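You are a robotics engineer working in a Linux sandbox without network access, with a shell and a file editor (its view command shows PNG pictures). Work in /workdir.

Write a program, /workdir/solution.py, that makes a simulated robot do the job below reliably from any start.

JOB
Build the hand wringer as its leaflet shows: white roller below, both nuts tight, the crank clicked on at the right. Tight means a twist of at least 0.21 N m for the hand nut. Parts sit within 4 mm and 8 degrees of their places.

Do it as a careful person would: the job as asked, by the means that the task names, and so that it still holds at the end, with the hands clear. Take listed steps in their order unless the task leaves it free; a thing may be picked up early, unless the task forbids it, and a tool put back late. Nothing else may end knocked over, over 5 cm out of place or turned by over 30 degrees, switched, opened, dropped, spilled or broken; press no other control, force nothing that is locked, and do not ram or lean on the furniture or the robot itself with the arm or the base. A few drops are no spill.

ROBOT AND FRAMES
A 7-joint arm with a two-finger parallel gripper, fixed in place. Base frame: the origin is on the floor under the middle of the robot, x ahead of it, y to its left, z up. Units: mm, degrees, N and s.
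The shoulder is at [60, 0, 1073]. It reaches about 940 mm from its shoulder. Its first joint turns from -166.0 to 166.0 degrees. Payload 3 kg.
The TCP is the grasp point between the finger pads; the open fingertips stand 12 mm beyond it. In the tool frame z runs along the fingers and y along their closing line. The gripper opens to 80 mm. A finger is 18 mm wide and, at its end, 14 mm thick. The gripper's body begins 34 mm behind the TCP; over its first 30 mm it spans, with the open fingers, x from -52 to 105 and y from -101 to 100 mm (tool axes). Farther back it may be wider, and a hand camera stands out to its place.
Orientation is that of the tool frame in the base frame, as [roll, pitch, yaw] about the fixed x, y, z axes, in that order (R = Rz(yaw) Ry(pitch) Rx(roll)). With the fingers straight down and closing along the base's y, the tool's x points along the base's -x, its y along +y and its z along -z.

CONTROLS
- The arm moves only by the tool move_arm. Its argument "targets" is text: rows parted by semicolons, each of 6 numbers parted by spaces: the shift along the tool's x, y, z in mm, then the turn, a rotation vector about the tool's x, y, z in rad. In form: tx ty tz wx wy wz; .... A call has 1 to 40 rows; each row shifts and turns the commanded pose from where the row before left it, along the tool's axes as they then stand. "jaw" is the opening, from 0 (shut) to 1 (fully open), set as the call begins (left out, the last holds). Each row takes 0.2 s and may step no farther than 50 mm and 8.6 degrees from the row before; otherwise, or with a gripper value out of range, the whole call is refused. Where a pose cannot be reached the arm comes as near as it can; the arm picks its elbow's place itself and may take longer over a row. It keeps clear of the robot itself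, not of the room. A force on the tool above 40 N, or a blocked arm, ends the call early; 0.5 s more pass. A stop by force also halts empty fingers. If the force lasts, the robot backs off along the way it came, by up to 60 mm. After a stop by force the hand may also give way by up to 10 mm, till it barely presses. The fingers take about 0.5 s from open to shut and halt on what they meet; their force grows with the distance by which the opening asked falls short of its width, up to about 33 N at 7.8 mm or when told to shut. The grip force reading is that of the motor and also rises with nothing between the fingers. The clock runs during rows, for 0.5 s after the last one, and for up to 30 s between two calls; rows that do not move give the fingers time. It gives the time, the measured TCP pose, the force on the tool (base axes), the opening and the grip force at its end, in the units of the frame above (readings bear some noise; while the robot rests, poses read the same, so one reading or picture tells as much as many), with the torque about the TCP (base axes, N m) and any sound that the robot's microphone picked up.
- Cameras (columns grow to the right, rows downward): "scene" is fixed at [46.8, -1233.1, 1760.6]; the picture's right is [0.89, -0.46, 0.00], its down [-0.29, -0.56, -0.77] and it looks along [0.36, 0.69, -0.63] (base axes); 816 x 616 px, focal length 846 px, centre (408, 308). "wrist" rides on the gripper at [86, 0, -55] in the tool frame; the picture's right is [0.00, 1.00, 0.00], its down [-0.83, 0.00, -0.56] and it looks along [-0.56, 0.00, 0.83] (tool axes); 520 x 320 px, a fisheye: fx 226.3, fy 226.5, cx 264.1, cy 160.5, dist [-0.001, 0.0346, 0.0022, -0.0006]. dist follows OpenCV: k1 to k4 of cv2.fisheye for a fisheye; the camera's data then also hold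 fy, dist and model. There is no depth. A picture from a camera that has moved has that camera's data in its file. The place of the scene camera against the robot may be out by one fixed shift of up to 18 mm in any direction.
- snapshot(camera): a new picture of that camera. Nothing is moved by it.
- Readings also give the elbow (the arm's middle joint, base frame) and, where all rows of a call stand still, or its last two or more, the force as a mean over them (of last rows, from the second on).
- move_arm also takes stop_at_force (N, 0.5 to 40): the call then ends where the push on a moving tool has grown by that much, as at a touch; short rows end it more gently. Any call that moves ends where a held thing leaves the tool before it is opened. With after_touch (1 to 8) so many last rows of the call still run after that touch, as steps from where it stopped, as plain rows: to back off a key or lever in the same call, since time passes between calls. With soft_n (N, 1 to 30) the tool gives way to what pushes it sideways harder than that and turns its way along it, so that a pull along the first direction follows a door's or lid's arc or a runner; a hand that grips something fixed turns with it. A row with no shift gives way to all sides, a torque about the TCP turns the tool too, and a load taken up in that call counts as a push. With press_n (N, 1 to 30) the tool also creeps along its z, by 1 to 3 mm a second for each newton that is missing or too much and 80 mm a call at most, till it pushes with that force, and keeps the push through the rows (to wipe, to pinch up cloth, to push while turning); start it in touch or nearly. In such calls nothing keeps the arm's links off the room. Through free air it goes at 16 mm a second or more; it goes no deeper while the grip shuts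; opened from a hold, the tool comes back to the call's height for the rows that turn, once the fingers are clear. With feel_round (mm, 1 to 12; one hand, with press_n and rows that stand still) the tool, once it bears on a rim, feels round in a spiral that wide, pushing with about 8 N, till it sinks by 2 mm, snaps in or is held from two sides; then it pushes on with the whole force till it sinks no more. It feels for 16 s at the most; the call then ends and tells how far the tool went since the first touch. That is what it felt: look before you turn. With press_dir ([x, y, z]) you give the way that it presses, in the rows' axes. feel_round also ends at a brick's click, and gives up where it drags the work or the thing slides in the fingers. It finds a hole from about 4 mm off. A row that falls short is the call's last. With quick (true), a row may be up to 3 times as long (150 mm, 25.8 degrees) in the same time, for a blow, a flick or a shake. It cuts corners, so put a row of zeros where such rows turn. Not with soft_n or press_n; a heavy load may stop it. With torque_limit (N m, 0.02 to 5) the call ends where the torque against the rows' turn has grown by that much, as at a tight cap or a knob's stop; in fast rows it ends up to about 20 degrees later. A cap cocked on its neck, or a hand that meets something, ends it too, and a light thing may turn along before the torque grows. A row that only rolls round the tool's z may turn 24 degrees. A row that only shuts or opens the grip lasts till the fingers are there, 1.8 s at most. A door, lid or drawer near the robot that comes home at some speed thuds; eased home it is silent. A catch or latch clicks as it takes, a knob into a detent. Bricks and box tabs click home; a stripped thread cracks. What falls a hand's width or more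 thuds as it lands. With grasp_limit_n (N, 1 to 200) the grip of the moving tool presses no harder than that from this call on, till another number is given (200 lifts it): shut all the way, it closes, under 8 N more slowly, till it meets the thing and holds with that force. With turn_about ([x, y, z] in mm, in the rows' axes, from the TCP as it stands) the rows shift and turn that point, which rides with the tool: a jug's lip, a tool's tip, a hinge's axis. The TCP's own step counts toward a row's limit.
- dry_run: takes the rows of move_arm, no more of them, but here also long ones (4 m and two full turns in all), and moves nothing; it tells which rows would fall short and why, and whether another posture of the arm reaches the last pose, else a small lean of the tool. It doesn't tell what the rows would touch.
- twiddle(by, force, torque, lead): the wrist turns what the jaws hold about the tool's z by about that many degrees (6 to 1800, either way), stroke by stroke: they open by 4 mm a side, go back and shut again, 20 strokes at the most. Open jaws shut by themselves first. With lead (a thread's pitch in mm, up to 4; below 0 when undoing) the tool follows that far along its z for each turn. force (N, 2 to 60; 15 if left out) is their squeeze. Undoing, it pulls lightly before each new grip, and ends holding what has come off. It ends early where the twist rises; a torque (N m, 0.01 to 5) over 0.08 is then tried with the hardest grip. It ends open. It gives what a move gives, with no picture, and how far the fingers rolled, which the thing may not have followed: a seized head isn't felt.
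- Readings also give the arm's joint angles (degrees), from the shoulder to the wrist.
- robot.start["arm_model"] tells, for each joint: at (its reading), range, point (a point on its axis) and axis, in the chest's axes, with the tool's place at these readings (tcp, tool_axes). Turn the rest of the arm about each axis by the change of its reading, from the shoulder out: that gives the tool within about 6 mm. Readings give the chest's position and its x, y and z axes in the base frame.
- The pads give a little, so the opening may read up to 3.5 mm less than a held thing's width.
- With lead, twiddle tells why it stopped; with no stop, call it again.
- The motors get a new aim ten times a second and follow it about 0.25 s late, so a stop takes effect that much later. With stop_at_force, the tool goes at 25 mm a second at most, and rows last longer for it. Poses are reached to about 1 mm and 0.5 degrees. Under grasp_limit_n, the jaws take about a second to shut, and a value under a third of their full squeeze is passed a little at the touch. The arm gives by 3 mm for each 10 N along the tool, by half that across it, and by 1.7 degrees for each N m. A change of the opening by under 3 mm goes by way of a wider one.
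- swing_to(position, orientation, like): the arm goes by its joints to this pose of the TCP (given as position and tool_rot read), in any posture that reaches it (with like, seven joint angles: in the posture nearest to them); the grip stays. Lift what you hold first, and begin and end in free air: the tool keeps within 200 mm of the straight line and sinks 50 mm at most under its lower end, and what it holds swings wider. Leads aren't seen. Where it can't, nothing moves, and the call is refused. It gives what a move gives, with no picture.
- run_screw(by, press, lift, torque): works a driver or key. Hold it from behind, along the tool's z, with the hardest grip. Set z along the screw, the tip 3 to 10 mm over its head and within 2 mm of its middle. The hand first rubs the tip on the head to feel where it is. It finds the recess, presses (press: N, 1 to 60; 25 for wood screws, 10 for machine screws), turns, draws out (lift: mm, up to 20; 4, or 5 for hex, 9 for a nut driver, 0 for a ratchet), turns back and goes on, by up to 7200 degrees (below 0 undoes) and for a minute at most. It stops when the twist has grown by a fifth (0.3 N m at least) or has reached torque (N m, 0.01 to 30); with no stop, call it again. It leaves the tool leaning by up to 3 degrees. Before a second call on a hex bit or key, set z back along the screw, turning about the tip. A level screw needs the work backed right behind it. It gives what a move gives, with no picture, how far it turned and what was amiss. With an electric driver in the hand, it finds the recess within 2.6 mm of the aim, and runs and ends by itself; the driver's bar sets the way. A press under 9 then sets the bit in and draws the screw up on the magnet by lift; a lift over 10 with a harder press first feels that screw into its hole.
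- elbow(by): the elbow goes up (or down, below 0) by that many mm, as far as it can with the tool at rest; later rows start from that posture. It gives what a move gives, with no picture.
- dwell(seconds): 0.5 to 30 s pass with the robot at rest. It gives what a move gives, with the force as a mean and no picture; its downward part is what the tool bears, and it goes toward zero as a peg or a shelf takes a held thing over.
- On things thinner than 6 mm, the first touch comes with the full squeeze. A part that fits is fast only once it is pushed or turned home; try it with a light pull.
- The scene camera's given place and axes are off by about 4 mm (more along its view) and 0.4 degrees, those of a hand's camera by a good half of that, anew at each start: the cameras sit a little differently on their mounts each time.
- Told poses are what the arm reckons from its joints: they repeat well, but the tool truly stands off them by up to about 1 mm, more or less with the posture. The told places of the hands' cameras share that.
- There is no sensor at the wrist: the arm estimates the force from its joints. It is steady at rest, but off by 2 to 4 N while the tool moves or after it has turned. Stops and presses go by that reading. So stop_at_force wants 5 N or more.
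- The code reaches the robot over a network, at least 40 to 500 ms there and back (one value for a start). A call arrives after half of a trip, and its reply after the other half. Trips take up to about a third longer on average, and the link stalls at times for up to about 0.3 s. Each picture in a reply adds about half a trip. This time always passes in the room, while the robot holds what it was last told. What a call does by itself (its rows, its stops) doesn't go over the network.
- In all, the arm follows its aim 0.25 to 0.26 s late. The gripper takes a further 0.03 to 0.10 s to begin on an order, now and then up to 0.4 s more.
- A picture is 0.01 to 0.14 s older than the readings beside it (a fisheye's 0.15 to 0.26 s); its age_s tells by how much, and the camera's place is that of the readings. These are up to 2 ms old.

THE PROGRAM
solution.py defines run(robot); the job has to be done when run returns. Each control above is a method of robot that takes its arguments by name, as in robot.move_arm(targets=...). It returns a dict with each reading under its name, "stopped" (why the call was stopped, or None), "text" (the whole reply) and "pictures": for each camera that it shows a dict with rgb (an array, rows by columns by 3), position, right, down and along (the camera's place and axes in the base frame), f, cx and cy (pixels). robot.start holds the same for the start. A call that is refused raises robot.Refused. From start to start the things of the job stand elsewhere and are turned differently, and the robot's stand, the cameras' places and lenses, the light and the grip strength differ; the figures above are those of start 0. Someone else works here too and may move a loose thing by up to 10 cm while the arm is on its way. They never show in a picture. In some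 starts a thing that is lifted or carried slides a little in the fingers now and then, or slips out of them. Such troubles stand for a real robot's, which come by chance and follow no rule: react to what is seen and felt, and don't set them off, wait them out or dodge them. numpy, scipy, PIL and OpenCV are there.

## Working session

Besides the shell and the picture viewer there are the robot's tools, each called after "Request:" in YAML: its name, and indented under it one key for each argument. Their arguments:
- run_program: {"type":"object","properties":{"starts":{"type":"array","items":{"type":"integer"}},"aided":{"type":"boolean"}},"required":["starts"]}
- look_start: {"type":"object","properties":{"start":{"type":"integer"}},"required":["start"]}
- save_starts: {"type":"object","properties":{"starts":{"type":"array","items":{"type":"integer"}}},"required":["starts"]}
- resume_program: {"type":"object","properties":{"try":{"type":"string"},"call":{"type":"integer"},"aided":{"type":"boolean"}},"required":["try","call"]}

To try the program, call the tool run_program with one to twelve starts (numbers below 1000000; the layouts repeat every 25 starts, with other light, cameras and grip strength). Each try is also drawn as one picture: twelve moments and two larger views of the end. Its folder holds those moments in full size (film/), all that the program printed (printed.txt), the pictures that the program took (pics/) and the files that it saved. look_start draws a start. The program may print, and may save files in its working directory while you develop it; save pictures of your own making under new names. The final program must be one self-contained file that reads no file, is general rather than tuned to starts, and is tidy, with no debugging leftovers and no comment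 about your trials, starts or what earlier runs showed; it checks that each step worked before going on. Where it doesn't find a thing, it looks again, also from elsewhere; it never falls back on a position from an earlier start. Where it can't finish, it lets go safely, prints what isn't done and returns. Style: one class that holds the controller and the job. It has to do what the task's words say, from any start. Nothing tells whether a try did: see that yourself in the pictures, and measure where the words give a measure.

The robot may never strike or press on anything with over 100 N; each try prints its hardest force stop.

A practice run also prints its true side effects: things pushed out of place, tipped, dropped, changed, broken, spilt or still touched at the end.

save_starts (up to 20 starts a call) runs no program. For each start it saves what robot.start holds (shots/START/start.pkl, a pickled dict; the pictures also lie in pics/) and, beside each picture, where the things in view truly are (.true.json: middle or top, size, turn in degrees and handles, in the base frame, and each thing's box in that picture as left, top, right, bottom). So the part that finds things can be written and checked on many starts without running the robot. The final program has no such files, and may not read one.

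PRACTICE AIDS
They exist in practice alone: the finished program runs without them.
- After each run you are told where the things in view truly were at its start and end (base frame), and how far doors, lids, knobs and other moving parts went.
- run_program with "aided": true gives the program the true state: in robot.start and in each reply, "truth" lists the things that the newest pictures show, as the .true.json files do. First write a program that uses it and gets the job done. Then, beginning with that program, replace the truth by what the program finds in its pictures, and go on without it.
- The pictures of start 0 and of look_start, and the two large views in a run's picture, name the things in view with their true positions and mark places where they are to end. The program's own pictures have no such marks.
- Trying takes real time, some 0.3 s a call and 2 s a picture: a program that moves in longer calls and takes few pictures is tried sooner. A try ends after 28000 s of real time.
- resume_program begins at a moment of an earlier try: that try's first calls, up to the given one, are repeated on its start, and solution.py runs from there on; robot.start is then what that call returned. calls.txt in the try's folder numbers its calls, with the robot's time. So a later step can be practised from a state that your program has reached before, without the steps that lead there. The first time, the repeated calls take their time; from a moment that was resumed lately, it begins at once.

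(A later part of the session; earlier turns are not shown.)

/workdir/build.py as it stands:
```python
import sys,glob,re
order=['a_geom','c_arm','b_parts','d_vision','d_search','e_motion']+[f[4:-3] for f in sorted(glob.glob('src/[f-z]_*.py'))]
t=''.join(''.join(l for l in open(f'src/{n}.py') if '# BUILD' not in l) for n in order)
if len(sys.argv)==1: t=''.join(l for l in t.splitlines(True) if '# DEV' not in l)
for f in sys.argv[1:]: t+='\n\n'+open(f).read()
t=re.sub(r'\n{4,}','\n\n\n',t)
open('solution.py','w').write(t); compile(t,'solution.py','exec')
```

Request:
run_program:
  starts: [553,557,560,562,565,567,569,574]
  aided: true

```text
start 553: the program ran to its end; ended at 1844 s after 900 calls; force stops 0; side effects: none; picture: runs/068_start553/film.png
truly, at the start (base frame, mm): drain pan middle [611.0, 452.0, 752.0], turned 88.0 degrees; bearing block middle [462.0, 409.0, 762.0], turned -20.0 degrees; bearing block middle [532.0, 416.0, 762.0], turned 9.0 degrees; bearing block middle [357.0, 511.0, 762.0], turned -157.0 degrees; bearing block middle [354.0, 573.0, 762.0], turned -171.0 degrees; pressure pad middle [433.0, 477.0, 755.0], turned 104.0 degrees; buffer middle [369.0, 376.0, 752.0], turned 43.0 degrees; pressure pad middle [483.0, 655.0, 743.0], turned -19.0 degrees; buffer middle [404.0, 524.0, 752.0], turned -49.0 degrees; drive roller middle [454.0, 157.0, 765.0], turned 0.0 degrees; top roller middle [379.0, 170.0, 765.0], turned 0.0 degrees; top beam middle [498.0, -308.0, 737.0], turned 2.0 degrees; hand nut middle [584.0, -44.0, 750.0], turned -166.0 degrees; hand nut middle [637.0, -204.0, 750.0], turned 115.0 degrees; crank middle [533.0, -97.0, 771.0], turned -78.0 degrees; wringer board middle [499.0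, 170.0, 747.0], turned -90.0 degrees
truly, at the end (base frame, mm): drain pan middle [583.0, 170.0, 766.0], turned 90.0 degrees; bearing block middle [583.0, 45.0, 807.0], turned -90.0 degrees; bearing block middle [583.0, 296.0, 807.0], turned 90.0 degrees; bearing block middle [583.0, 295.0, 848.0], turned -90.0 degrees; bearing block middle [583.0, 45.0, 848.0], turned -90.0 degrees; pressure pad middle [583.0, 45.0, 881.0], turned -90.0 degrees; buffer middle [583.0, 45.0, 890.0], turned -48.0 degrees; drive roller middle [583.0, 159.0, 820.0], turned 0.0 degrees; top roller middle [584.0, 171.0, 861.0], turned 0.0 degrees; top beam middle [583.0, 171.0, 908.0], turned 90.0 degrees; hand nut middle [604.0, 45.0, 923.0], turned 84.0 degrees; crank middle [583.0, -10.0, 793.0], turned 178.0 degrees; wringer frame middle [583.0, 170.0, 835.0], turned -90.0 degrees; wringer leaflet middle [778.0, 94.0, 863.0], turned -90.0 degrees; wringer board middle [499.0, 170.0, 747.0], turned -90.0 degrees; dryer ball middle [632.0, -461.0, 756.0], turned -176.0 degrees
Trying again: the right lower block is not seen in its place.
Trying again: TEST left upper block.
Trying again: TEST right upper block.
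Trying again: the blue roller is not seen in its place.
Trying again: TEST left pressure pad.
Trying again: TEST right buffer.
Trying again: TEST top beam.
Trying again: TEST left hand nut.
Trying again: TEST crank.
The wringer is built.

start 557: the program ran to its end; ended at 2066 s after 1068 calls; force stops 0; side effects: none; picture: runs/068_start557/film.png
truly, at the start (base frame, mm): drain pan middle [315.0, 733.0, 752.0], turned 103.0 degrees; bearing block middle [330.0, 466.0, 762.0], turned 128.0 degrees; bearing block middle [116.0, 570.0, 762.0], turned -110.0 degrees; bearing block middle [392.0, 623.0, 762.0], turned 147.0 degrees; bearing block middle [152.0, 715.0, 742.0], turned 152.0 degrees; pressure pad middle [221.0, 413.0, 755.0], turned 147.0 degrees; buffer middle [105.0, 642.0, 740.0], turned 177.0 degrees; pressure pad middle [146.0, 509.0, 755.0], turned -135.0 degrees; buffer middle [213.0, 583.0, 752.0], turned -96.0 degrees; drive roller middle [458.0, 326.0, 765.0], turned 45.0 degrees; top roller middle [395.0, 282.0, 765.0], turned 45.0 degrees; top beam middle [855.0, 108.0, 747.0], turned -129.0 degrees; hand nut middle [652.0, 246.0, 750.0], turned -150.0 degrees; hand nut middle [730.0, 197.0, 750.0], turned 165.0 degrees; crank middle [663.0, 102.0, 771.0], turned 158.0 degrees; wringer board middle [480.0, 367.0, 747.0], turned -45.0 degrees
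truly, at the end (base frame, mm): drain pan middle [540.0, 426.0, 766.0], turned 135.0 degrees; bearing block middle [451.0, 515.0, 807.0], turned 135.0 degrees; bearing block middle [628.0, 339.0, 807.0], turned -45.0 degrees; bearing block middle [451.0, 515.0, 848.0], turned 135.0 degrees; bearing block middle [628.0, 338.0, 848.0], turned -45.0 degrees; pressure pad middle [451.0, 515.0, 881.0], turned 135.0 degrees; buffer middle [628.0, 338.0, 890.0], turned -105.0 degrees; pressure pad middle [628.0, 339.0, 881.0], turned 135.0 degrees; drive roller middle [548.0, 418.0, 820.0], turned 45.0 degrees; top roller middle [540.0, 427.0, 861.0], turned 45.0 degrees; top beam middle [540.0, 426.0, 908.0], turned -45.0 degrees; hand nut middle [437.0, 500.0, 923.0], turned -167.0 degrees; hand nut middle [643.0, 353.0, 923.0], turned 133.0 degrees; crank middle [667.0, 299.0, 793.0], turned -138.0 degrees; wringer frame middle [540.0, 427.0, 835.0], turned -45.0 degrees; wringer board middle [480.0, 367.0, 747.0], turned -45.0 degrees
Trying again: TEST drain pan.
Trying again: TEST right lower block.
Trying again: TEST left upper block.
Trying again: TEST right upper block.
Trying again: TEST right pressure pad.
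Trying again: TEST left buffer.
Trying again: the right buffer is not seen in its place.
Trying again: the crank is not seen in its place.
The wringer is built.

start 560: the program ran to its end; ended at 1949 s after 559 calls; force stops 0; side effects: none; picture: runs/068_start560/film.png
truly, at the start (base frame, mm): drain pan middle [310.0, 551.0, 752.0], turned -45.0 degrees; bearing block middle [57.0, 518.0, 750.0], turned 132.0 degrees; bearing block middle [202.0, 276.0, 762.0], turned -107.0 degrees; bearing block middle [160.0, 525.0, 762.0], turned 144.0 degrees; bearing block middle [377.0, 622.0, 750.0], turned -64.0 degrees; pressure pad middle [127.0, 603.0, 743.0], turned 17.0 degrees; buffer middle [320.0, 644.0, 740.0], turned -45.0 degrees; pressure pad middle [291.0, 423.0, 755.0], turned -3.0 degrees; buffer middle [93.0, 447.0, 752.0], turned -26.0 degrees; drive roller middle [422.0, 220.0, 765.0], turned 45.0 degrees; top roller middle [360.0, 176.0, 765.0], turned 45.0 degrees; top beam middle [600.0, -64.0, 749.0], turned 125.0 degrees; hand nut middle [667.0, 158.0, 750.0], turned -161.0 degrees; hand nut middle [710.0, 76.0, 750.0], turned 62.0 degrees; crank middle [653.0, 30.0, 771.0], turned -64.0 degrees
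truly, at the end (base frame, mm): drain pan middle [505.0, 321.0, 766.0], turned -45.0 degrees; bearing block middle [417.0, 409.0, 848.0], turned 135.0 degrees; bearing block middle [5.0, 190.0, 58.0], turned -67.0 degrees; bearing block middle [416.0, 409.0, 807.0], turned 135.0 degrees; bearing block middle [593.0, 232.0, 807.0], turned -45.0 degrees; pressure pad middle [127.0, 603.0, 743.0], turned 17.0 degrees; buffer middle [320.0, 644.0, 740.0], turned -45.0 degrees; pressure pad middle [291.0, 423.0, 755.0], turned -2.0 degrees; buffer middle [93.0, 447.0, 752.0], turned -26.0 degrees; drive roller middle [514.0, 312.0, 820.0], turned 45.0 degrees; top roller middle [360.0, 176.0, 765.0], turned 45.0 degrees; top beam middle [600.0, -64.0, 749.0], turned 125.0 degrees; hand nut middle [667.0, 158.0, 750.0], turned -161.0 degrees; hand nut middle [710.0, 76.0, 750.0], turned 62.0 degrees; crank middle [653.0, 30.0, 771.0], turned -64.0 degrees; wringer frame middle [505.0, 321.0, 835.0], turned -45.0 degrees
Trying again: TEST left lower block.
Trying again: no bearing block is to be found.
Trying again: no bearing block is to be found.
Trying again: the bearing block cannot be got at where it lies.
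Trying again: the bearing block cannot be got at where it lies.
Trying again: the bearing block cannot be got at where it lies.
Stopped: the bearing block cannot be got at where it lies. Not done: right upper block, blue roller, left pressure pad, right pressure pad, left buffer, right buffer, top beam, left hand nut, right hand nut, crank.

start 562: the program ran to its end; ended at 2099 s after 1056 calls; force stops 0; side effects: none; picture: runs/068_start562/film.png
truly, at the start (base frame, mm): drain pan middle [278.0, 665.0, 752.0], turned 69.0 degrees; bearing block middle [44.0, 401.0, 756.0], turned -64.0 degrees; bearing block middle [55.0, 665.0, 742.0], turned 57.0 degrees; bearing block middle [237.0, 460.0, 762.0], turned 95.0 degrees; bearing block middle [83.0, 494.0, 762.0], turned 78.0 degrees; pressure pad middle [11.0, 588.0, 755.0], turned -177.0 degrees; buffer middle [100.0, 349.0, 740.0], turned 59.0 degrees; pressure pad middle [112.0, 708.0, 751.0], turned 102.0 degrees; buffer middle [211.0, 238.0, 740.0], turned 51.0 degrees; drive roller middle [351.0, 291.0, 765.0], turned 45.0 degrees; top roller middle [289.0, 247.0, 765.0], turned 45.0 degrees; top beam middle [682.0, -10.0, 746.0], turned 53.0 degrees; hand nut middle [619.0, 286.0, 750.0], turned 160.0 degrees; hand nut middle [691.0, 217.0, 750.0], turned -170.0 degrees; crank middle [623.0, 139.0, 771.0], turned 20.0 degrees; wringer board middle [374.0, 332.0, 747.0], turned -45.0 degrees
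truly, at the end (base frame, mm): drain pan middle [434.0, 392.0, 766.0], turned 135.0 degrees; bearing block middle [522.0, 304.0, 807.0], turned 135.0 degrees; bearing block middle [522.0, 304.0, 848.0], turned 135.0 degrees; bearing block middle [346.0, 480.0, 807.0], turned 135.0 degrees; bearing block middle [345.0, 480.0, 848.0], turned -45.0 degrees; pressure pad middle [345.0, 480.0, 881.0], turned 135.0 degrees; buffer middle [522.0, 303.0, 890.0], turned 57.0 degrees; pressure pad middle [522.0, 304.0, 881.0], turned 135.0 degrees; drive roller middle [443.0, 383.0, 820.0], turned -135.0 degrees; top roller middle [433.0, 392.0, 861.0], turned 45.0 degrees; top beam middle [434.0, 392.0, 908.0], turned 135.0 degrees; hand nut middle [331.0, 465.0, 923.0], turned 133.0 degrees; hand nut middle [537.0, 318.0, 923.0], turned 123.0 degrees; crank middle [562.0, 264.0, 793.0], turned 48.0 degrees; wringer frame middle [434.0, 391.0, 835.0], turned -45.0 degrees; wringer leaflet middle [626.0, 491.0, 863.0], turned -48.0 degrees
Trying again: the drain pan slipped out of the fingers.
Trying again: TEST left lower block.
Trying again: TEST right lower block.
Trying again: the white roller slipped out of the fingers.
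Trying again: TEST left upper block.
Trying again: the bearing block slipped out of the fingers.
Trying again: TEST right upper block.
Trying again: TEST right buffer.
Trying again: the crank is not seen in its place.
The wringer is built.

start 565: the program ran to its end; ended at 1646 s after 601 calls; force stops 0; side effects: wr block1 on the floor; picture: runs/068_start565/film.png
truly, at the start (base frame, mm): drain pan middle [452.0, 480.0, 752.0], turned -45.0 degrees; bearing block middle [221.0, 482.0, 750.0], turned 60.0 degrees; bearing block middle [305.0, 569.0, 742.0], turned 66.0 degrees; bearing block middle [349.0, 205.0, 762.0], turned -93.0 degrees; bearing block middle [549.0, 515.0, 750.0], turned -130.0 degrees; pressure pad middle [382.0, 420.0, 755.0], turned -147.0 degrees; buffer middle [416.0, 282.0, 752.0], turned -27.0 degrees; pressure pad middle [162.0, 427.0, 742.0], turned -23.0 degrees; buffer middle [329.0, 515.0, 752.0], turned 152.0 degrees; drive roller middle [564.0, 149.0, 765.0], turned 45.0 degrees; top roller middle [501.0, 105.0, 765.0], turned 45.0 degrees; top beam middle [808.0, -150.0, 749.0], turned -41.0 degrees; hand nut middle [851.0, 130.0, 750.0], turned -29.0 degrees; hand nut middle [857.0, 3.0, 750.0], turned -38.0 degrees; crank middle [800.0, 41.0, 771.0], turned -95.0 degrees
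truly, at the end (base frame, mm): drain pan middle [647.0, 251.0, 766.0], turned -45.0 degrees; bearing block middle [735.0, 162.0, 807.0], turned -45.0 degrees; bearing block middle [-155.0, 241.0, 12.0], turned 154.0 degrees; bearing block middle [558.0, 339.0, 807.0], turned -45.0 degrees; bearing block middle [558.0, 339.0, 848.0], turned 135.0 degrees; buffer middle [416.0, 282.0, 752.0], turned -27.0 degrees; pressure pad middle [162.0, 427.0, 742.0], turned -23.0 degrees; drive roller middle [657.0, 241.0, 820.0], turned 45.0 degrees; top roller middle [501.0, 105.0, 765.0], turned 45.0 degrees; top beam middle [808.0, -150.0, 749.0], turned -41.0 degrees; hand nut middle [611.0, 207.0, 764.0], turned -19.0 degrees; hand nut middle [857.0, 3.0, 750.0], turned -38.0 degrees; crank middle [800.0, 41.0, 771.0], turned -95.0 degrees; wringer board middle [586.0, 190.0, 747.0], turned -45.0 degrees; wringer frame middle [646.0, 250.0, 835.0], turned -45.0 degrees
Trying again: TEST left lower block.
Trying again: TEST left hand nut.
Trying again: TEST left upper block.
Trying again: TEST right upper block.
Trying again: no bearing block is to be found.
CRASH 
    stopped = self.move(*forward(self.arm, start + np.outer(shares, stop - start))[0], speed=245)
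  File "solution.py", line 2231, in _move
    if _D.calls - _X.since > 330: raise SystemError('no progress')
                                  ^^^^^^^^^^^^^^^^^^^^^^^^^^^^^^^^
SystemError: no progress

start 567: the program ran to its end; ended at 1977 s after 1094 calls; force stops 0; side effects: none; picture: runs/068_start567/film.png
truly, at the start (base frame, mm): drain pan middle [380.0, 584.0, 752.0], turned -139.0 degrees; bearing block middle [308.0, 415.0, 762.0], turned 86.0 degrees; bearing block middle [206.0, 531.0, 750.0], turned 161.0 degrees; bearing block middle [547.0, 658.0, 750.0], turned -180.0 degrees; bearing block middle [423.0, 399.0, 762.0], turned -114.0 degrees; pressure pad middle [395.0, 334.0, 755.0], turned 154.0 degrees; buffer middle [351.0, 368.0, 752.0], turned 32.0 degrees; pressure pad middle [276.0, 493.0, 755.0], turned 9.0 degrees; buffer middle [333.0, 326.0, 740.0], turned 99.0 degrees; drive roller middle [599.0, 255.0, 765.0], turned 45.0 degrees; top roller middle [537.0, 211.0, 765.0], turned 45.0 degrees; top beam middle [918.0, 37.0, 749.0], turned -139.0 degrees; hand nut middle [801.0, 185.0, 750.0], turned 110.0 degrees; hand nut middle [876.0, 132.0, 750.0], turned 42.0 degrees; crank middle [751.0, 52.0, 771.0], turned -148.0 degrees
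truly, at the end (base frame, mm): drain pan middle [680.0, 356.0, 766.0], turned 135.0 degrees; bearing block middle [591.0, 444.0, 848.0], turned 135.0 degrees; bearing block middle [770.0, 268.0, 848.0], turned 135.0 degrees; bearing block middle [770.0, 268.0, 807.0], turned 135.0 degrees; bearing block middle [592.0, 444.0, 807.0], turned -45.0 degrees; buffer middle [770.0, 268.0, 890.0], turned -57.0 degrees; pressure pad middle [770.0, 268.0, 881.0], turned -45.0 degrees; drive roller middle [689.0, 349.0, 820.0], turned -134.0 degrees; top roller middle [680.0, 356.0, 861.0], turned 45.0 degrees; top beam middle [680.0, 355.0, 908.0], turned 135.0 degrees; hand nut middle [577.0, 429.0, 923.0], turned 94.0 degrees; hand nut middle [784.0, 283.0, 923.0], turned 8.0 degrees; crank middle [812.0, 234.0, 793.0], turned 46.0 degrees; wringer frame middle [681.0, 356.0, 835.0], turned -45.0 degrees; wringer board middle [621.0, 296.0, 747.0], turned -45.0 degrees; wringer leaflet middle [833.0, 522.0, 863.0], turned -48.0 degrees
Trying again: TEST drain pan.
Trying again: TEST left lower block.
Trying again: TEST right lower block.
Trying again: TEST right pressure pad.
Trying again: TEST left buffer.
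Trying again: the right buffer is not seen in its place.
Trying again: TEST top beam.
Trying again: the top beam slipped out of the fingers.
Trying again: TEST left hand nut.
Trying again: TEST crank.
The wringer is built.

start 569: the program ran to its end; ended at 2367 s after 1019 calls; force stops 0; side effects: wr idler was dropped, not set down; wr pan was dropped, not set down; wr drive was dropped, not set down; picture: runs/068_start569/film.png
truly, at the start (base frame, mm): drain pan middle [308.0, 712.0, 752.0], turned -74.0 degrees; bearing block middle [145.0, 712.0, 750.0], turned -79.0 degrees; bearing block middle [282.0, 416.0, 762.0], turned 102.0 degrees; bearing block middle [170.0, 604.0, 762.0], turned 33.0 degrees; bearing block middle [356.0, 536.0, 762.0], turned 128.0 degrees; pressure pad middle [266.0, 324.0, 743.0], turned -135.0 degrees; buffer middle [298.0, 291.0, 740.0], turned 180.0 degrees; pressure pad middle [111.0, 540.0, 755.0], turned -114.0 degrees; buffer middle [284.0, 518.0, 752.0], turned 177.0 degrees; drive roller middle [458.0, 326.0, 765.0], turned 45.0 degrees; top roller middle [395.0, 282.0, 765.0], turned 45.0 degrees; top beam middle [777.0, 9.0, 747.0], turned -168.0 degrees; hand nut middle [713.0, 289.0, 750.0], turned -45.0 degrees; hand nut middle [732.0, 161.0, 750.0], turned 150.0 degrees; crank middle [675.0, 204.0, 771.0], turned -174.0 degrees
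truly, at the end (base frame, mm): drain pan middle [540.0, 426.0, 766.0], turned -46.0 degrees; bearing block middle [452.0, 516.0, 848.0], turned -45.0 degrees; bearing block middle [452.0, 516.0, 807.0], turned 135.0 degrees; bearing block middle [628.0, 337.0, 807.0], turned -46.0 degrees; bearing block middle [628.0, 337.0, 848.0], turned -46.0 degrees; pressure pad middle [627.0, 337.0, 881.0], turned 135.0 degrees; buffer middle [627.0, 337.0, 890.0], turned 1.0 degrees; drive roller middle [548.0, 419.0, 820.0], turned 45.0 degrees; top roller middle [540.0, 426.0, 861.0], turned 45.0 degrees; top beam middle [540.0, 426.0, 908.0], turned 135.0 degrees; hand nut middle [437.0, 501.0, 923.0], turned -106.0 degrees; hand nut middle [642.0, 352.0, 923.0], turned 120.0 degrees; crank middle [666.0, 298.0, 793.0], turned 45.0 degrees; wringer frame middle [540.0, 426.0, 835.0], turned -45.0 degrees; wringer board middle [480.0, 367.0, 747.0], turned -45.0 degrees; wringer leaflet middle [744.0, 552.0, 863.0], turned -43.0 degrees
Trying again: TEST drain pan.
Trying again: the hand met something on its way to the drain pan.
Trying again: the hand met something on its way to the drain pan.
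Trying again: the left lower block is not seen in its place.
Trying again: TEST white roller.
Trying again: TEST right upper block.
Trying again: TEST blue roller.
Trying again: TEST left pressure pad.
Trying again: TEST right pressure pad.
Trying again: TEST right buffer.
Trying again: the crank is not seen in its place.
The wringer is built.

start 574: the program ran to its end; ended at 524 s after 212 calls; force stops 0; side effects: none; picture: runs/068_start574/film.png
truly, at the start (base frame, mm): drain pan middle [381.0, 480.0, 752.0], turned -45.0 degrees; bearing block middle [275.0, 569.0, 762.0], turned -103.0 degrees; bearing block middle [243.0, 324.0, 762.0], turned -127.0 degrees; bearing block middle [373.0, 401.0, 762.0], turned -144.0 degrees; bearing block middle [96.0, 379.0, 762.0], turned 162.0 degrees; pressure pad middle [267.0, 421.0, 755.0], turned -134.0 degrees; buffer middle [204.0, 293.0, 752.0], turned -146.0 degrees; pressure pad middle [150.0, 465.0, 751.0], turned 87.0 degrees; buffer middle [349.0, 310.0, 752.0], turned -25.0 degrees; drive roller middle [493.0, 149.0, 765.0], turned 45.0 degrees; top roller middle [431.0, 105.0, 765.0], turned 45.0 degrees; top beam middle [882.0, -73.0, 748.0], turned 79.0 degrees; hand nut middle [741.0, 146.0, 750.0], turned -20.0 degrees; hand nut middle [764.0, 11.0, 750.0], turned 174.0 degrees; crank middle [689.0, -43.0, 771.0], turned 37.0 degrees; wringer frame middle [576.0, 250.0, 835.0], turned -45.0 degrees
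truly, at the end (base frame, mm): drain pan middle [405.0, 294.0, 770.0], turned -44.0 degrees; bearing block middle [243.0, 324.0, 762.0], turned -127.0 degrees; bearing block middle [373.0, 401.0, 762.0], turned -144.0 degrees; bearing block middle [96.0, 379.0, 762.0], turned 162.0 degrees; pressure pad middle [267.0, 421.0, 755.0], turned -134.0 degrees; buffer middle [204.0, 293.0, 752.0], turned -146.0 degrees; pressure pad middle [150.0, 465.0, 751.0], turned 87.0 degrees; buffer middle [348.0, 309.0, 752.0], turned -25.0 degrees; drive roller middle [493.0, 149.0, 765.0], turned 45.0 degrees; top roller middle [431.0, 105.0, 765.0], turned 45.0 degrees; top beam middle [882.0, -73.0, 748.0], turned 79.0 degrees; hand nut middle [741.0, 146.0, 750.0], turned -20.0 degrees; hand nut middle [764.0, 11.0, 750.0], turned 174.0 degrees; crank middle [689.0, -43.0, 771.0], turned 37.0 degrees; wringer board middle [515.0, 190.0, 747.0], turned -45.0 degrees; wringer frame middle [576.0, 250.0, 835.0], turned -45.0 degrees
Trying again: TEST drain pan.
Trying again: the hand met something on its way to the drain pan.
Trying again: the hand met something on its way to the drain pan.
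Trying again: the hand met something on its way to the drain pan.
Trying again: the fingers did not close square on the drain pan.
Stopped: the hand met something on its way to the drain pan. Not done: drain pan, left lower block, right lower block, white roller, left upper block, right upper block, blue roller, left pressure pad, right pressure pad, left buffer, right buffer, top beam, left hand nut, right hand nut, crank.
```

```bash
cd /workdir && ./lh 068_start574 'DROP|TROUBLE|#|plan|stop_at_force' 170 | head -60; wc -l src/*.py
```

```text
 #0 found blue roller [-0.30 -205.0 21.8 -0.00 0.02 -0.05] score 0.48 pics [7, 0]
 #1 found white roller [0.16 -130.3 20.6 -0.00 0.02 0.03] score 0.41 pics [7, 8]
 #2 found drain pan [-300.5 24.8 1.09 -0.01 -0.04 0.03] score 0.48 pics [10, 9]
 #3 found buffer [-203.3 -117.9 -0.58 0.00 0.01 0.84] score 0.55 pics [8, 10]
 #4 found buffer [-293.1 -232.7 -0.19 0.01 0.00 0.74] score 0.51 pics [8, 9]
 #5 found crank [284.0 -153.4 -0.22 -0.03 0.00 81.7] score 0.49 pics [6, 5]
 #6 found bearing block [-287.2 -183.0 -0.42 -0.01 -0.00 97.8] score 0.39 pics [8, 9]
 #7 found bearing block [-250.2 -37.0 -0.72 -0.01 -0.00 81.1] score 0.34 pics [10, 8]
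 #8 found bearing block [-430.2 -248.0 -0.62 -0.01 -0.00 26.7] score 0.34 pics [9, 8]
 #9 found bearing block [-438.4 13.0 -0.44 0.01 -0.02 122.0] score 0.31 pics [10, 9]
 #10 found pressure pad [-339.2 -98.1 -0.56 -0.00 -0.00 90.9] score 0.38 pics [9, 10]
 #11 found pressure pad [-448.5 -149.0 -4.28 -15.4 14.9 132.2] score 0.30 pics [9, 8]
 #12 found hand nut [301.9 -36.1 -0.07 -0.00 0.00 13.8] score 0.39 pics [5, 6]
 #13 found hand nut [191.9 42.1 0.08 0.00 -0.00 50.0] score 0.31 pics [5, 6]
 #14 found top beam [443.4 -11.6 -0.76 5.69 -3.36 123.5] score 0.62 pics [5, 6]
 #15 kept drain pan [-300.6 24.7 0.54 -0.07 -0.01 0.15] score 0.40 pics [11, 12]
plan 5.04 grip [-0.00 0.00 17.0 180.0 0.00 180.0] skew [0.00 0.00 0.00] open 74 direct True change 0.56 0.13
   c47 t122 move_ stop_at_force=10 [-300.4 25.0 17.7] F [-0.63 -1.49 -0.10] w 74.10  
 #16 held drain pan [-300.5 24.8 45.7 -0.00 0.20 -0.06] score 0.34 pics [13]
DROP drain pan [-156.6 -91.4 212.5 -0.06 0.24 -0.11]
TROUBLE TEST drain pan
 #17 found drain pan [-153.5 -76.4 42.4 122.3 -2.21 1.55] score 0.45 pics [14, 15]
 #18 kept drain pan [-177.3 -76.1 38.2 123.4 -3.29 1.16] score 0.29 pics [16, 17]
plan 176.56 grip [-0.00 27.6 9.40 90.0 -0.00 20.0] skew [0.00 0.00 0.00] open 36.80 direct False change 24.72 1.56
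 #19 kept drain pan [-115.5 -72.0 34.6 124.5 0.44 2.88] score 0.37 pics [16, 17, 18]
plan 177.18 grip [0.00 27.6 9.40 90.0 0.00 20.0] skew [0.00 0.00 0.00] open 36.80 direct False change 63.99 4.26
 #20 kept drain pan [-161.6 -73.5 33.6 124.3 -0.32 2.36] score 0.38 pics [16, 17, 18, 19]
plan 236.36 grip [-40.0 27.6 9.40 90.0 0.00 40.0] skew [0.00 0.00 0.00] open 36.80 direct False change 46.64 0.94
 #21 kept drain pan [-162.6 -73.4 33.2 124.2 -1.35 1.86] score 0.36 pics [16, 17, 18, 19, 20]
plan 182.47 grip [0.00 27.6 9.40 90.0 -0.00 20.0] skew [0.00 0.00 0.00] open 36.80 direct False change 1.58 1.15
   c88 t218 move_ stop_at_force=10 [-167.2 -106.2 62.9] F [-0.14 -0.85 1.00] w 37.10 {'stopped': "stopped in row 4: touch"
TROUBLE the hand met something on its way to the drain pan
 #22 gone buffer [-203.3 -118.0 -0.58 0.00 0.00 0.88] score 0.09 pics [21]
 #23 kept drain pan [-156.9 -75.0 35.0 123.3 -2.02 1.57] score 0.40 pics [21, 22]
plan 209.81 grip [-20.0 27.6 9.40 90.0 -0.00 20.0] skew [0.00 0.00 0.00] open 36.80 direct False change 5.84 1.17
 #24 kept drain pan [-156.8 -75.1 35.3 123.6 -2.14 1.53] score 0.35 pics [21, 22, 23]
plan 211.74 grip [0.00 27.6 9.40 90.0 0.00 20.0] skew [-16.0 0.00 0.00] open 36.80 direct False change 0.22 0.34
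   c110 t269 move_ stop_at_force=10 [-160.3 -100.9 59.9] F [0.64 -0.35 0.20] w 37.10 {'stopped': "stopped in row 5: touch"
TROUBLE the hand met something on its way to the drain pan
 #25 found buffer [-203.6 -118.1 0.25 0.02 -0.00 0.75] score 0.31 pics [27, 28]
 #26 shifted drain pan [-161.2 -75.7 34.9 123.1 -2.94 1.61] score 0.45 pics [29]
 #27 gone buffer [-202.6 -117.9 0.23 0.02 -0.00 0.76] score 0.06 pics [29]
 #28 kept drain pan [-124.2 -74.8 35.3 123.8 -2.74 1.60] score 0.44 pics [29, 30]
plan 199.28 grip [-20.0 27.6 9.40 90.0 -0.00 20.0] skew [0.00 0.00 0.00] open 36.80 direct False change 37.11 0.72
 #29 kept drain pan [-124.1 -74.8 35.1 123.9 -2.48 1.57] score 0.44 pics [29, 30, 31]
plan 235.24 grip [-40.0 27.6 9.40 90.0 -0.00 40.0] skew [0.00 0.00 0.00] open 36.80 direct False change 0.16 0.30
   c152 t384 move_ stop_at_force=10 [-175.6 -107.0 60.8] F [1.27 0.14 -0.80] w 37.10 {'stopped': "stopped in row 5: touch"
TROUBLE the hand met something on its way to the drain pan
 #30 found buffer [-203.1 -118.3 -0.05 0.00 0.00 -0.07] score 0.34 pics [32, 33]
 #31 kept drain pan [-160.0 -76.0 35.7 123.1 -3.99 0.57] score 0.19 pics [34, 35]
 #32 fresh drain pan [-159.4 -86.9 23.5 180.0 -0.14 1.68] score 0.22 pics [34, 35]
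plan 240.90 grip [-20.0 27.6 9.40 -90.0 -0.00 -140.0] skew [8.00 0.00 0.00] open 26.80 direct False change 53.65 56.12
 #33 kept drain pan [-159.3 -87.2 24.0 179.2 -0.47 0.40] score 0.28 pics [34, 35, 36]
plan 79.24 grip [-20.0 0.00 2.00 0.00 10.0 -0.00] skew [0.00 0.00 0.00] open 74 direct False change 0.44 1.55
   c183 t456 move_ stop_at_force=10 [-179.5 -87.7 22.0] F [0.14 -0.71 0.60] w 74.10  
TROUBLE the fingers did not close square on the drain pan
 #34 found drain pan [-157.9 -83.6 20.5 104.3 -0.82 3.17] score 0.27 pics [37, 38]
 #35 kept drain pan [-158.3 -81.6 22.5 108.3 -2.56 2.35] score 0.28 pics [39, 40]
 #36 fresh drain pan [-150.8 -96.1 17.3 179.9 -0.59 3.50] score 0.31 pics [39, 40]
plan 193.64 grip [-20.0 27.6 9.40 90.0 -0.00 20.0] skew [0.00 0.00 0.00] open 36.80 direct False change 45.03 75.66
   161 src/a_geom.py
   192 src/b_parts.py
   132 src/c_arm.py
   333 src/d_search.py
   207 src/d_vision.py
   243 src/e_motion.py
   192 src/f_find.py
   430 src/g_grip.py
   269 src/h_build.py
  2159 total
```

```bash
cd /workdir && python build.py && wc solution.py && python -m pyflakes solution.py 2>&1 | head; awk 'length>140' solution.py | wc -l; grep -n -i 'truth\|DEV\|debug\|open(\|start [0-9]\|run [0-9]\|TEST' solution.py | head -20; grep -n 'print(' solution.py; cp solution.py dev/final_069.py; grep -n '^class \|^def ' solution.py
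```

```text
  2115  14427 117059 solution.py
python3.13: No module named pyflakes
0
2088:                print(f"Trying again: {trouble}.")
2106:            print("The wringer is built.")
2108:            print(f"Stopped: {trouble}. Not done: {', '.join(step.name for step in to_do)}.")
24:def unit(v):
29:def pose(at=(0, 0, 0), axes=np.eye(3)):
35:def shift(x=0.0, y=0.0, z=0.0):
39:def turn(axis, degrees):
43:def twist(step):
48:def untwist(T):
52:def rigid(T):
57:def apply(T, points):
61:def gap(A, B):
67:def between(A, B, share):
72:def aimed(z, x, at=(0, 0, 0)):
79:def heading(v):
85:def prism(outline, low, high, axis=2, smooth=False):
101:def box(x0, x1, y0, y1, z0, z1):
106:def rod(radius, low, high, at=(0, 0), axis=2, sides=24):
111:def barrel(profile, at=(0, 0), sides=16):
120:def hull(pieces):
128:def solid(pieces, bores=(), spacing=1.5):
150:def inside(body, points):
154:def blocked(body, eye, points, reach):
166:def read_arm(start):
177:def forward(arm, joints):
191:def solve(arm, targets, seeds, rounds=12, free=(1, 1, 1, 1, 1, 1, 1), spare=0.0, wrap=False):
215:def postures(arm, targets):
225:def slant(tools):
230:def leeway(arm, q):
236:def crate(x0, x1, y0, y1, z0, z1):
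242:def moved(T, crates):
251:def round_crates(radius, low, high, at=(0, 0)):
257:def separation(movers, fixed, most=30.0):
277:def hand_crates(opening):
288:def forearm_crates(points, axes):
320:def grips(at, closing, width, cost=0.0, fitting=0, pitches=range(-180, 180, 10)):
327:def edge_grips(y, thick):
334:def kind(name, colour, pieces, crates, bores=(), alike=HALF_TURNS, rests=(UPRIGHT,), holds=(), spot=None, painted=None,
353:def frame_kind():
368:def block_kind():
379:def pad_kind():
390:def buffer_kind():
399:def nut_kind():
407:def crank_kind():
420:def pan_kind():
432:def beam_kind():
441:def roller_kind(name, colour, end):
455:def step(name, sort, seat, entry, slack=1.0):
461:def pair(name, sort, level, top, slack=1.0, aside=0.0):
488:def camera_pose(picture):
492:def hand_screen(width):
501:def grain(image, faint):
508:def make_view(picture, eye, tool=None, width=80.0):
523:def project(view, points):
532:def sample(image, pixels, how=cv2.INTER_LINEAR):
538:def in_sight(view, points, screens=()):
551:def balance(view, board):
564:def coloured(view, colour):
575:def outline(body, T, view, screens=()):
591:def slopes(view, points):
596:def edge_offsets(body, T, view, reach, screens=()):
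615:def levers(rows, about):
621:def robust_step(J, rows, reach, spread, sofar):
630:def fit(body, T, views, spread, reaches=(4, 3, 2, 1.5), screens=(), about=None):
642:def calibrate(frame, mount, views):
664:def likeness(sort, T, views, shifts=np.zeros((1, 3)), screens=(), rough=False):
685:def sharpness(sort, T, views, screens=()):
697:def silhouette(view, body, T):
705:def green_patch(view):
712:def find_frame(views):
744:def scan(sort, poses, views, spread):
753:def find_card(frame, views):
761:def ground(points):
767:def overhead(sort, board, views):
789:def likely_places(sort, board, views, count, near=None):
814:def stances(sort, place, yaw, over):
841:def best_views(views, point, screens, count=3):
846:def recognise(sort, board, views, place, yaw, screens=(), over=False):
867:def by_its_ends(part, views, screens=()):
878:def by_rocking(part, views, screens):
891:def direction(vectors):
896:def edge_maps(sort, view, reach, known):
914:def pick(view, image, pixels, *layer):
919:def tally(sort, bulk, turns, middles, view, maps):
934:def suspects(sort, views, near, known, random, count):
950:def leaning(sort, board, views, near, known, screens):
993:def shows_face(sort, T, views):
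1006:def by_its_face(part, views, screens):
1018:def rating(sort, T, views, screens=()):
1025:class Trouble(Exception):
1029:class Lost(Trouble):
1033:class Upset(Trouble):
1037:class Barred(Trouble):
1041:class Wringer:
2114:def run(robot):
```

```bash
cd /workdir && python - <<'E'
import ast,re
src=open('solution.py').read()
t=ast.parse(src)
names=[]
for n in ast.walk(t):
    if isinstance(n,(ast.FunctionDef,ast.ClassDef)): names.append(n.name)
for n in t.body:
    if isinstance(n,ast.Assign):
        for x in n.targets:
            for y in ast.walk(x):
                if isinstance(y,ast.Name): names.append(y.id)
    if isinstance(n,(ast.Import,ast.ImportFrom)):
        for a in n.names: names.append(a.asname or a.name)
for n in set(names):
    if len(re.findall(r'\b'+n+r'\b',src))<2: print('unused',n)
import builtins,symtable
def walk(st):
    for s in st.get_symbols():
        if s.is_global() and s.is_referenced() and s.get_name() not in names and not hasattr(builtins,s.get_name()): print('undefined',s.get_name(),st.get_name())
    for c in st.get_children(): walk(c)
walk(symtable.symtable(src,'s','exec'))
E
python -c "import solution" && echo ok
```

```text
unused __init__
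unused run
undefined a top
ok
```

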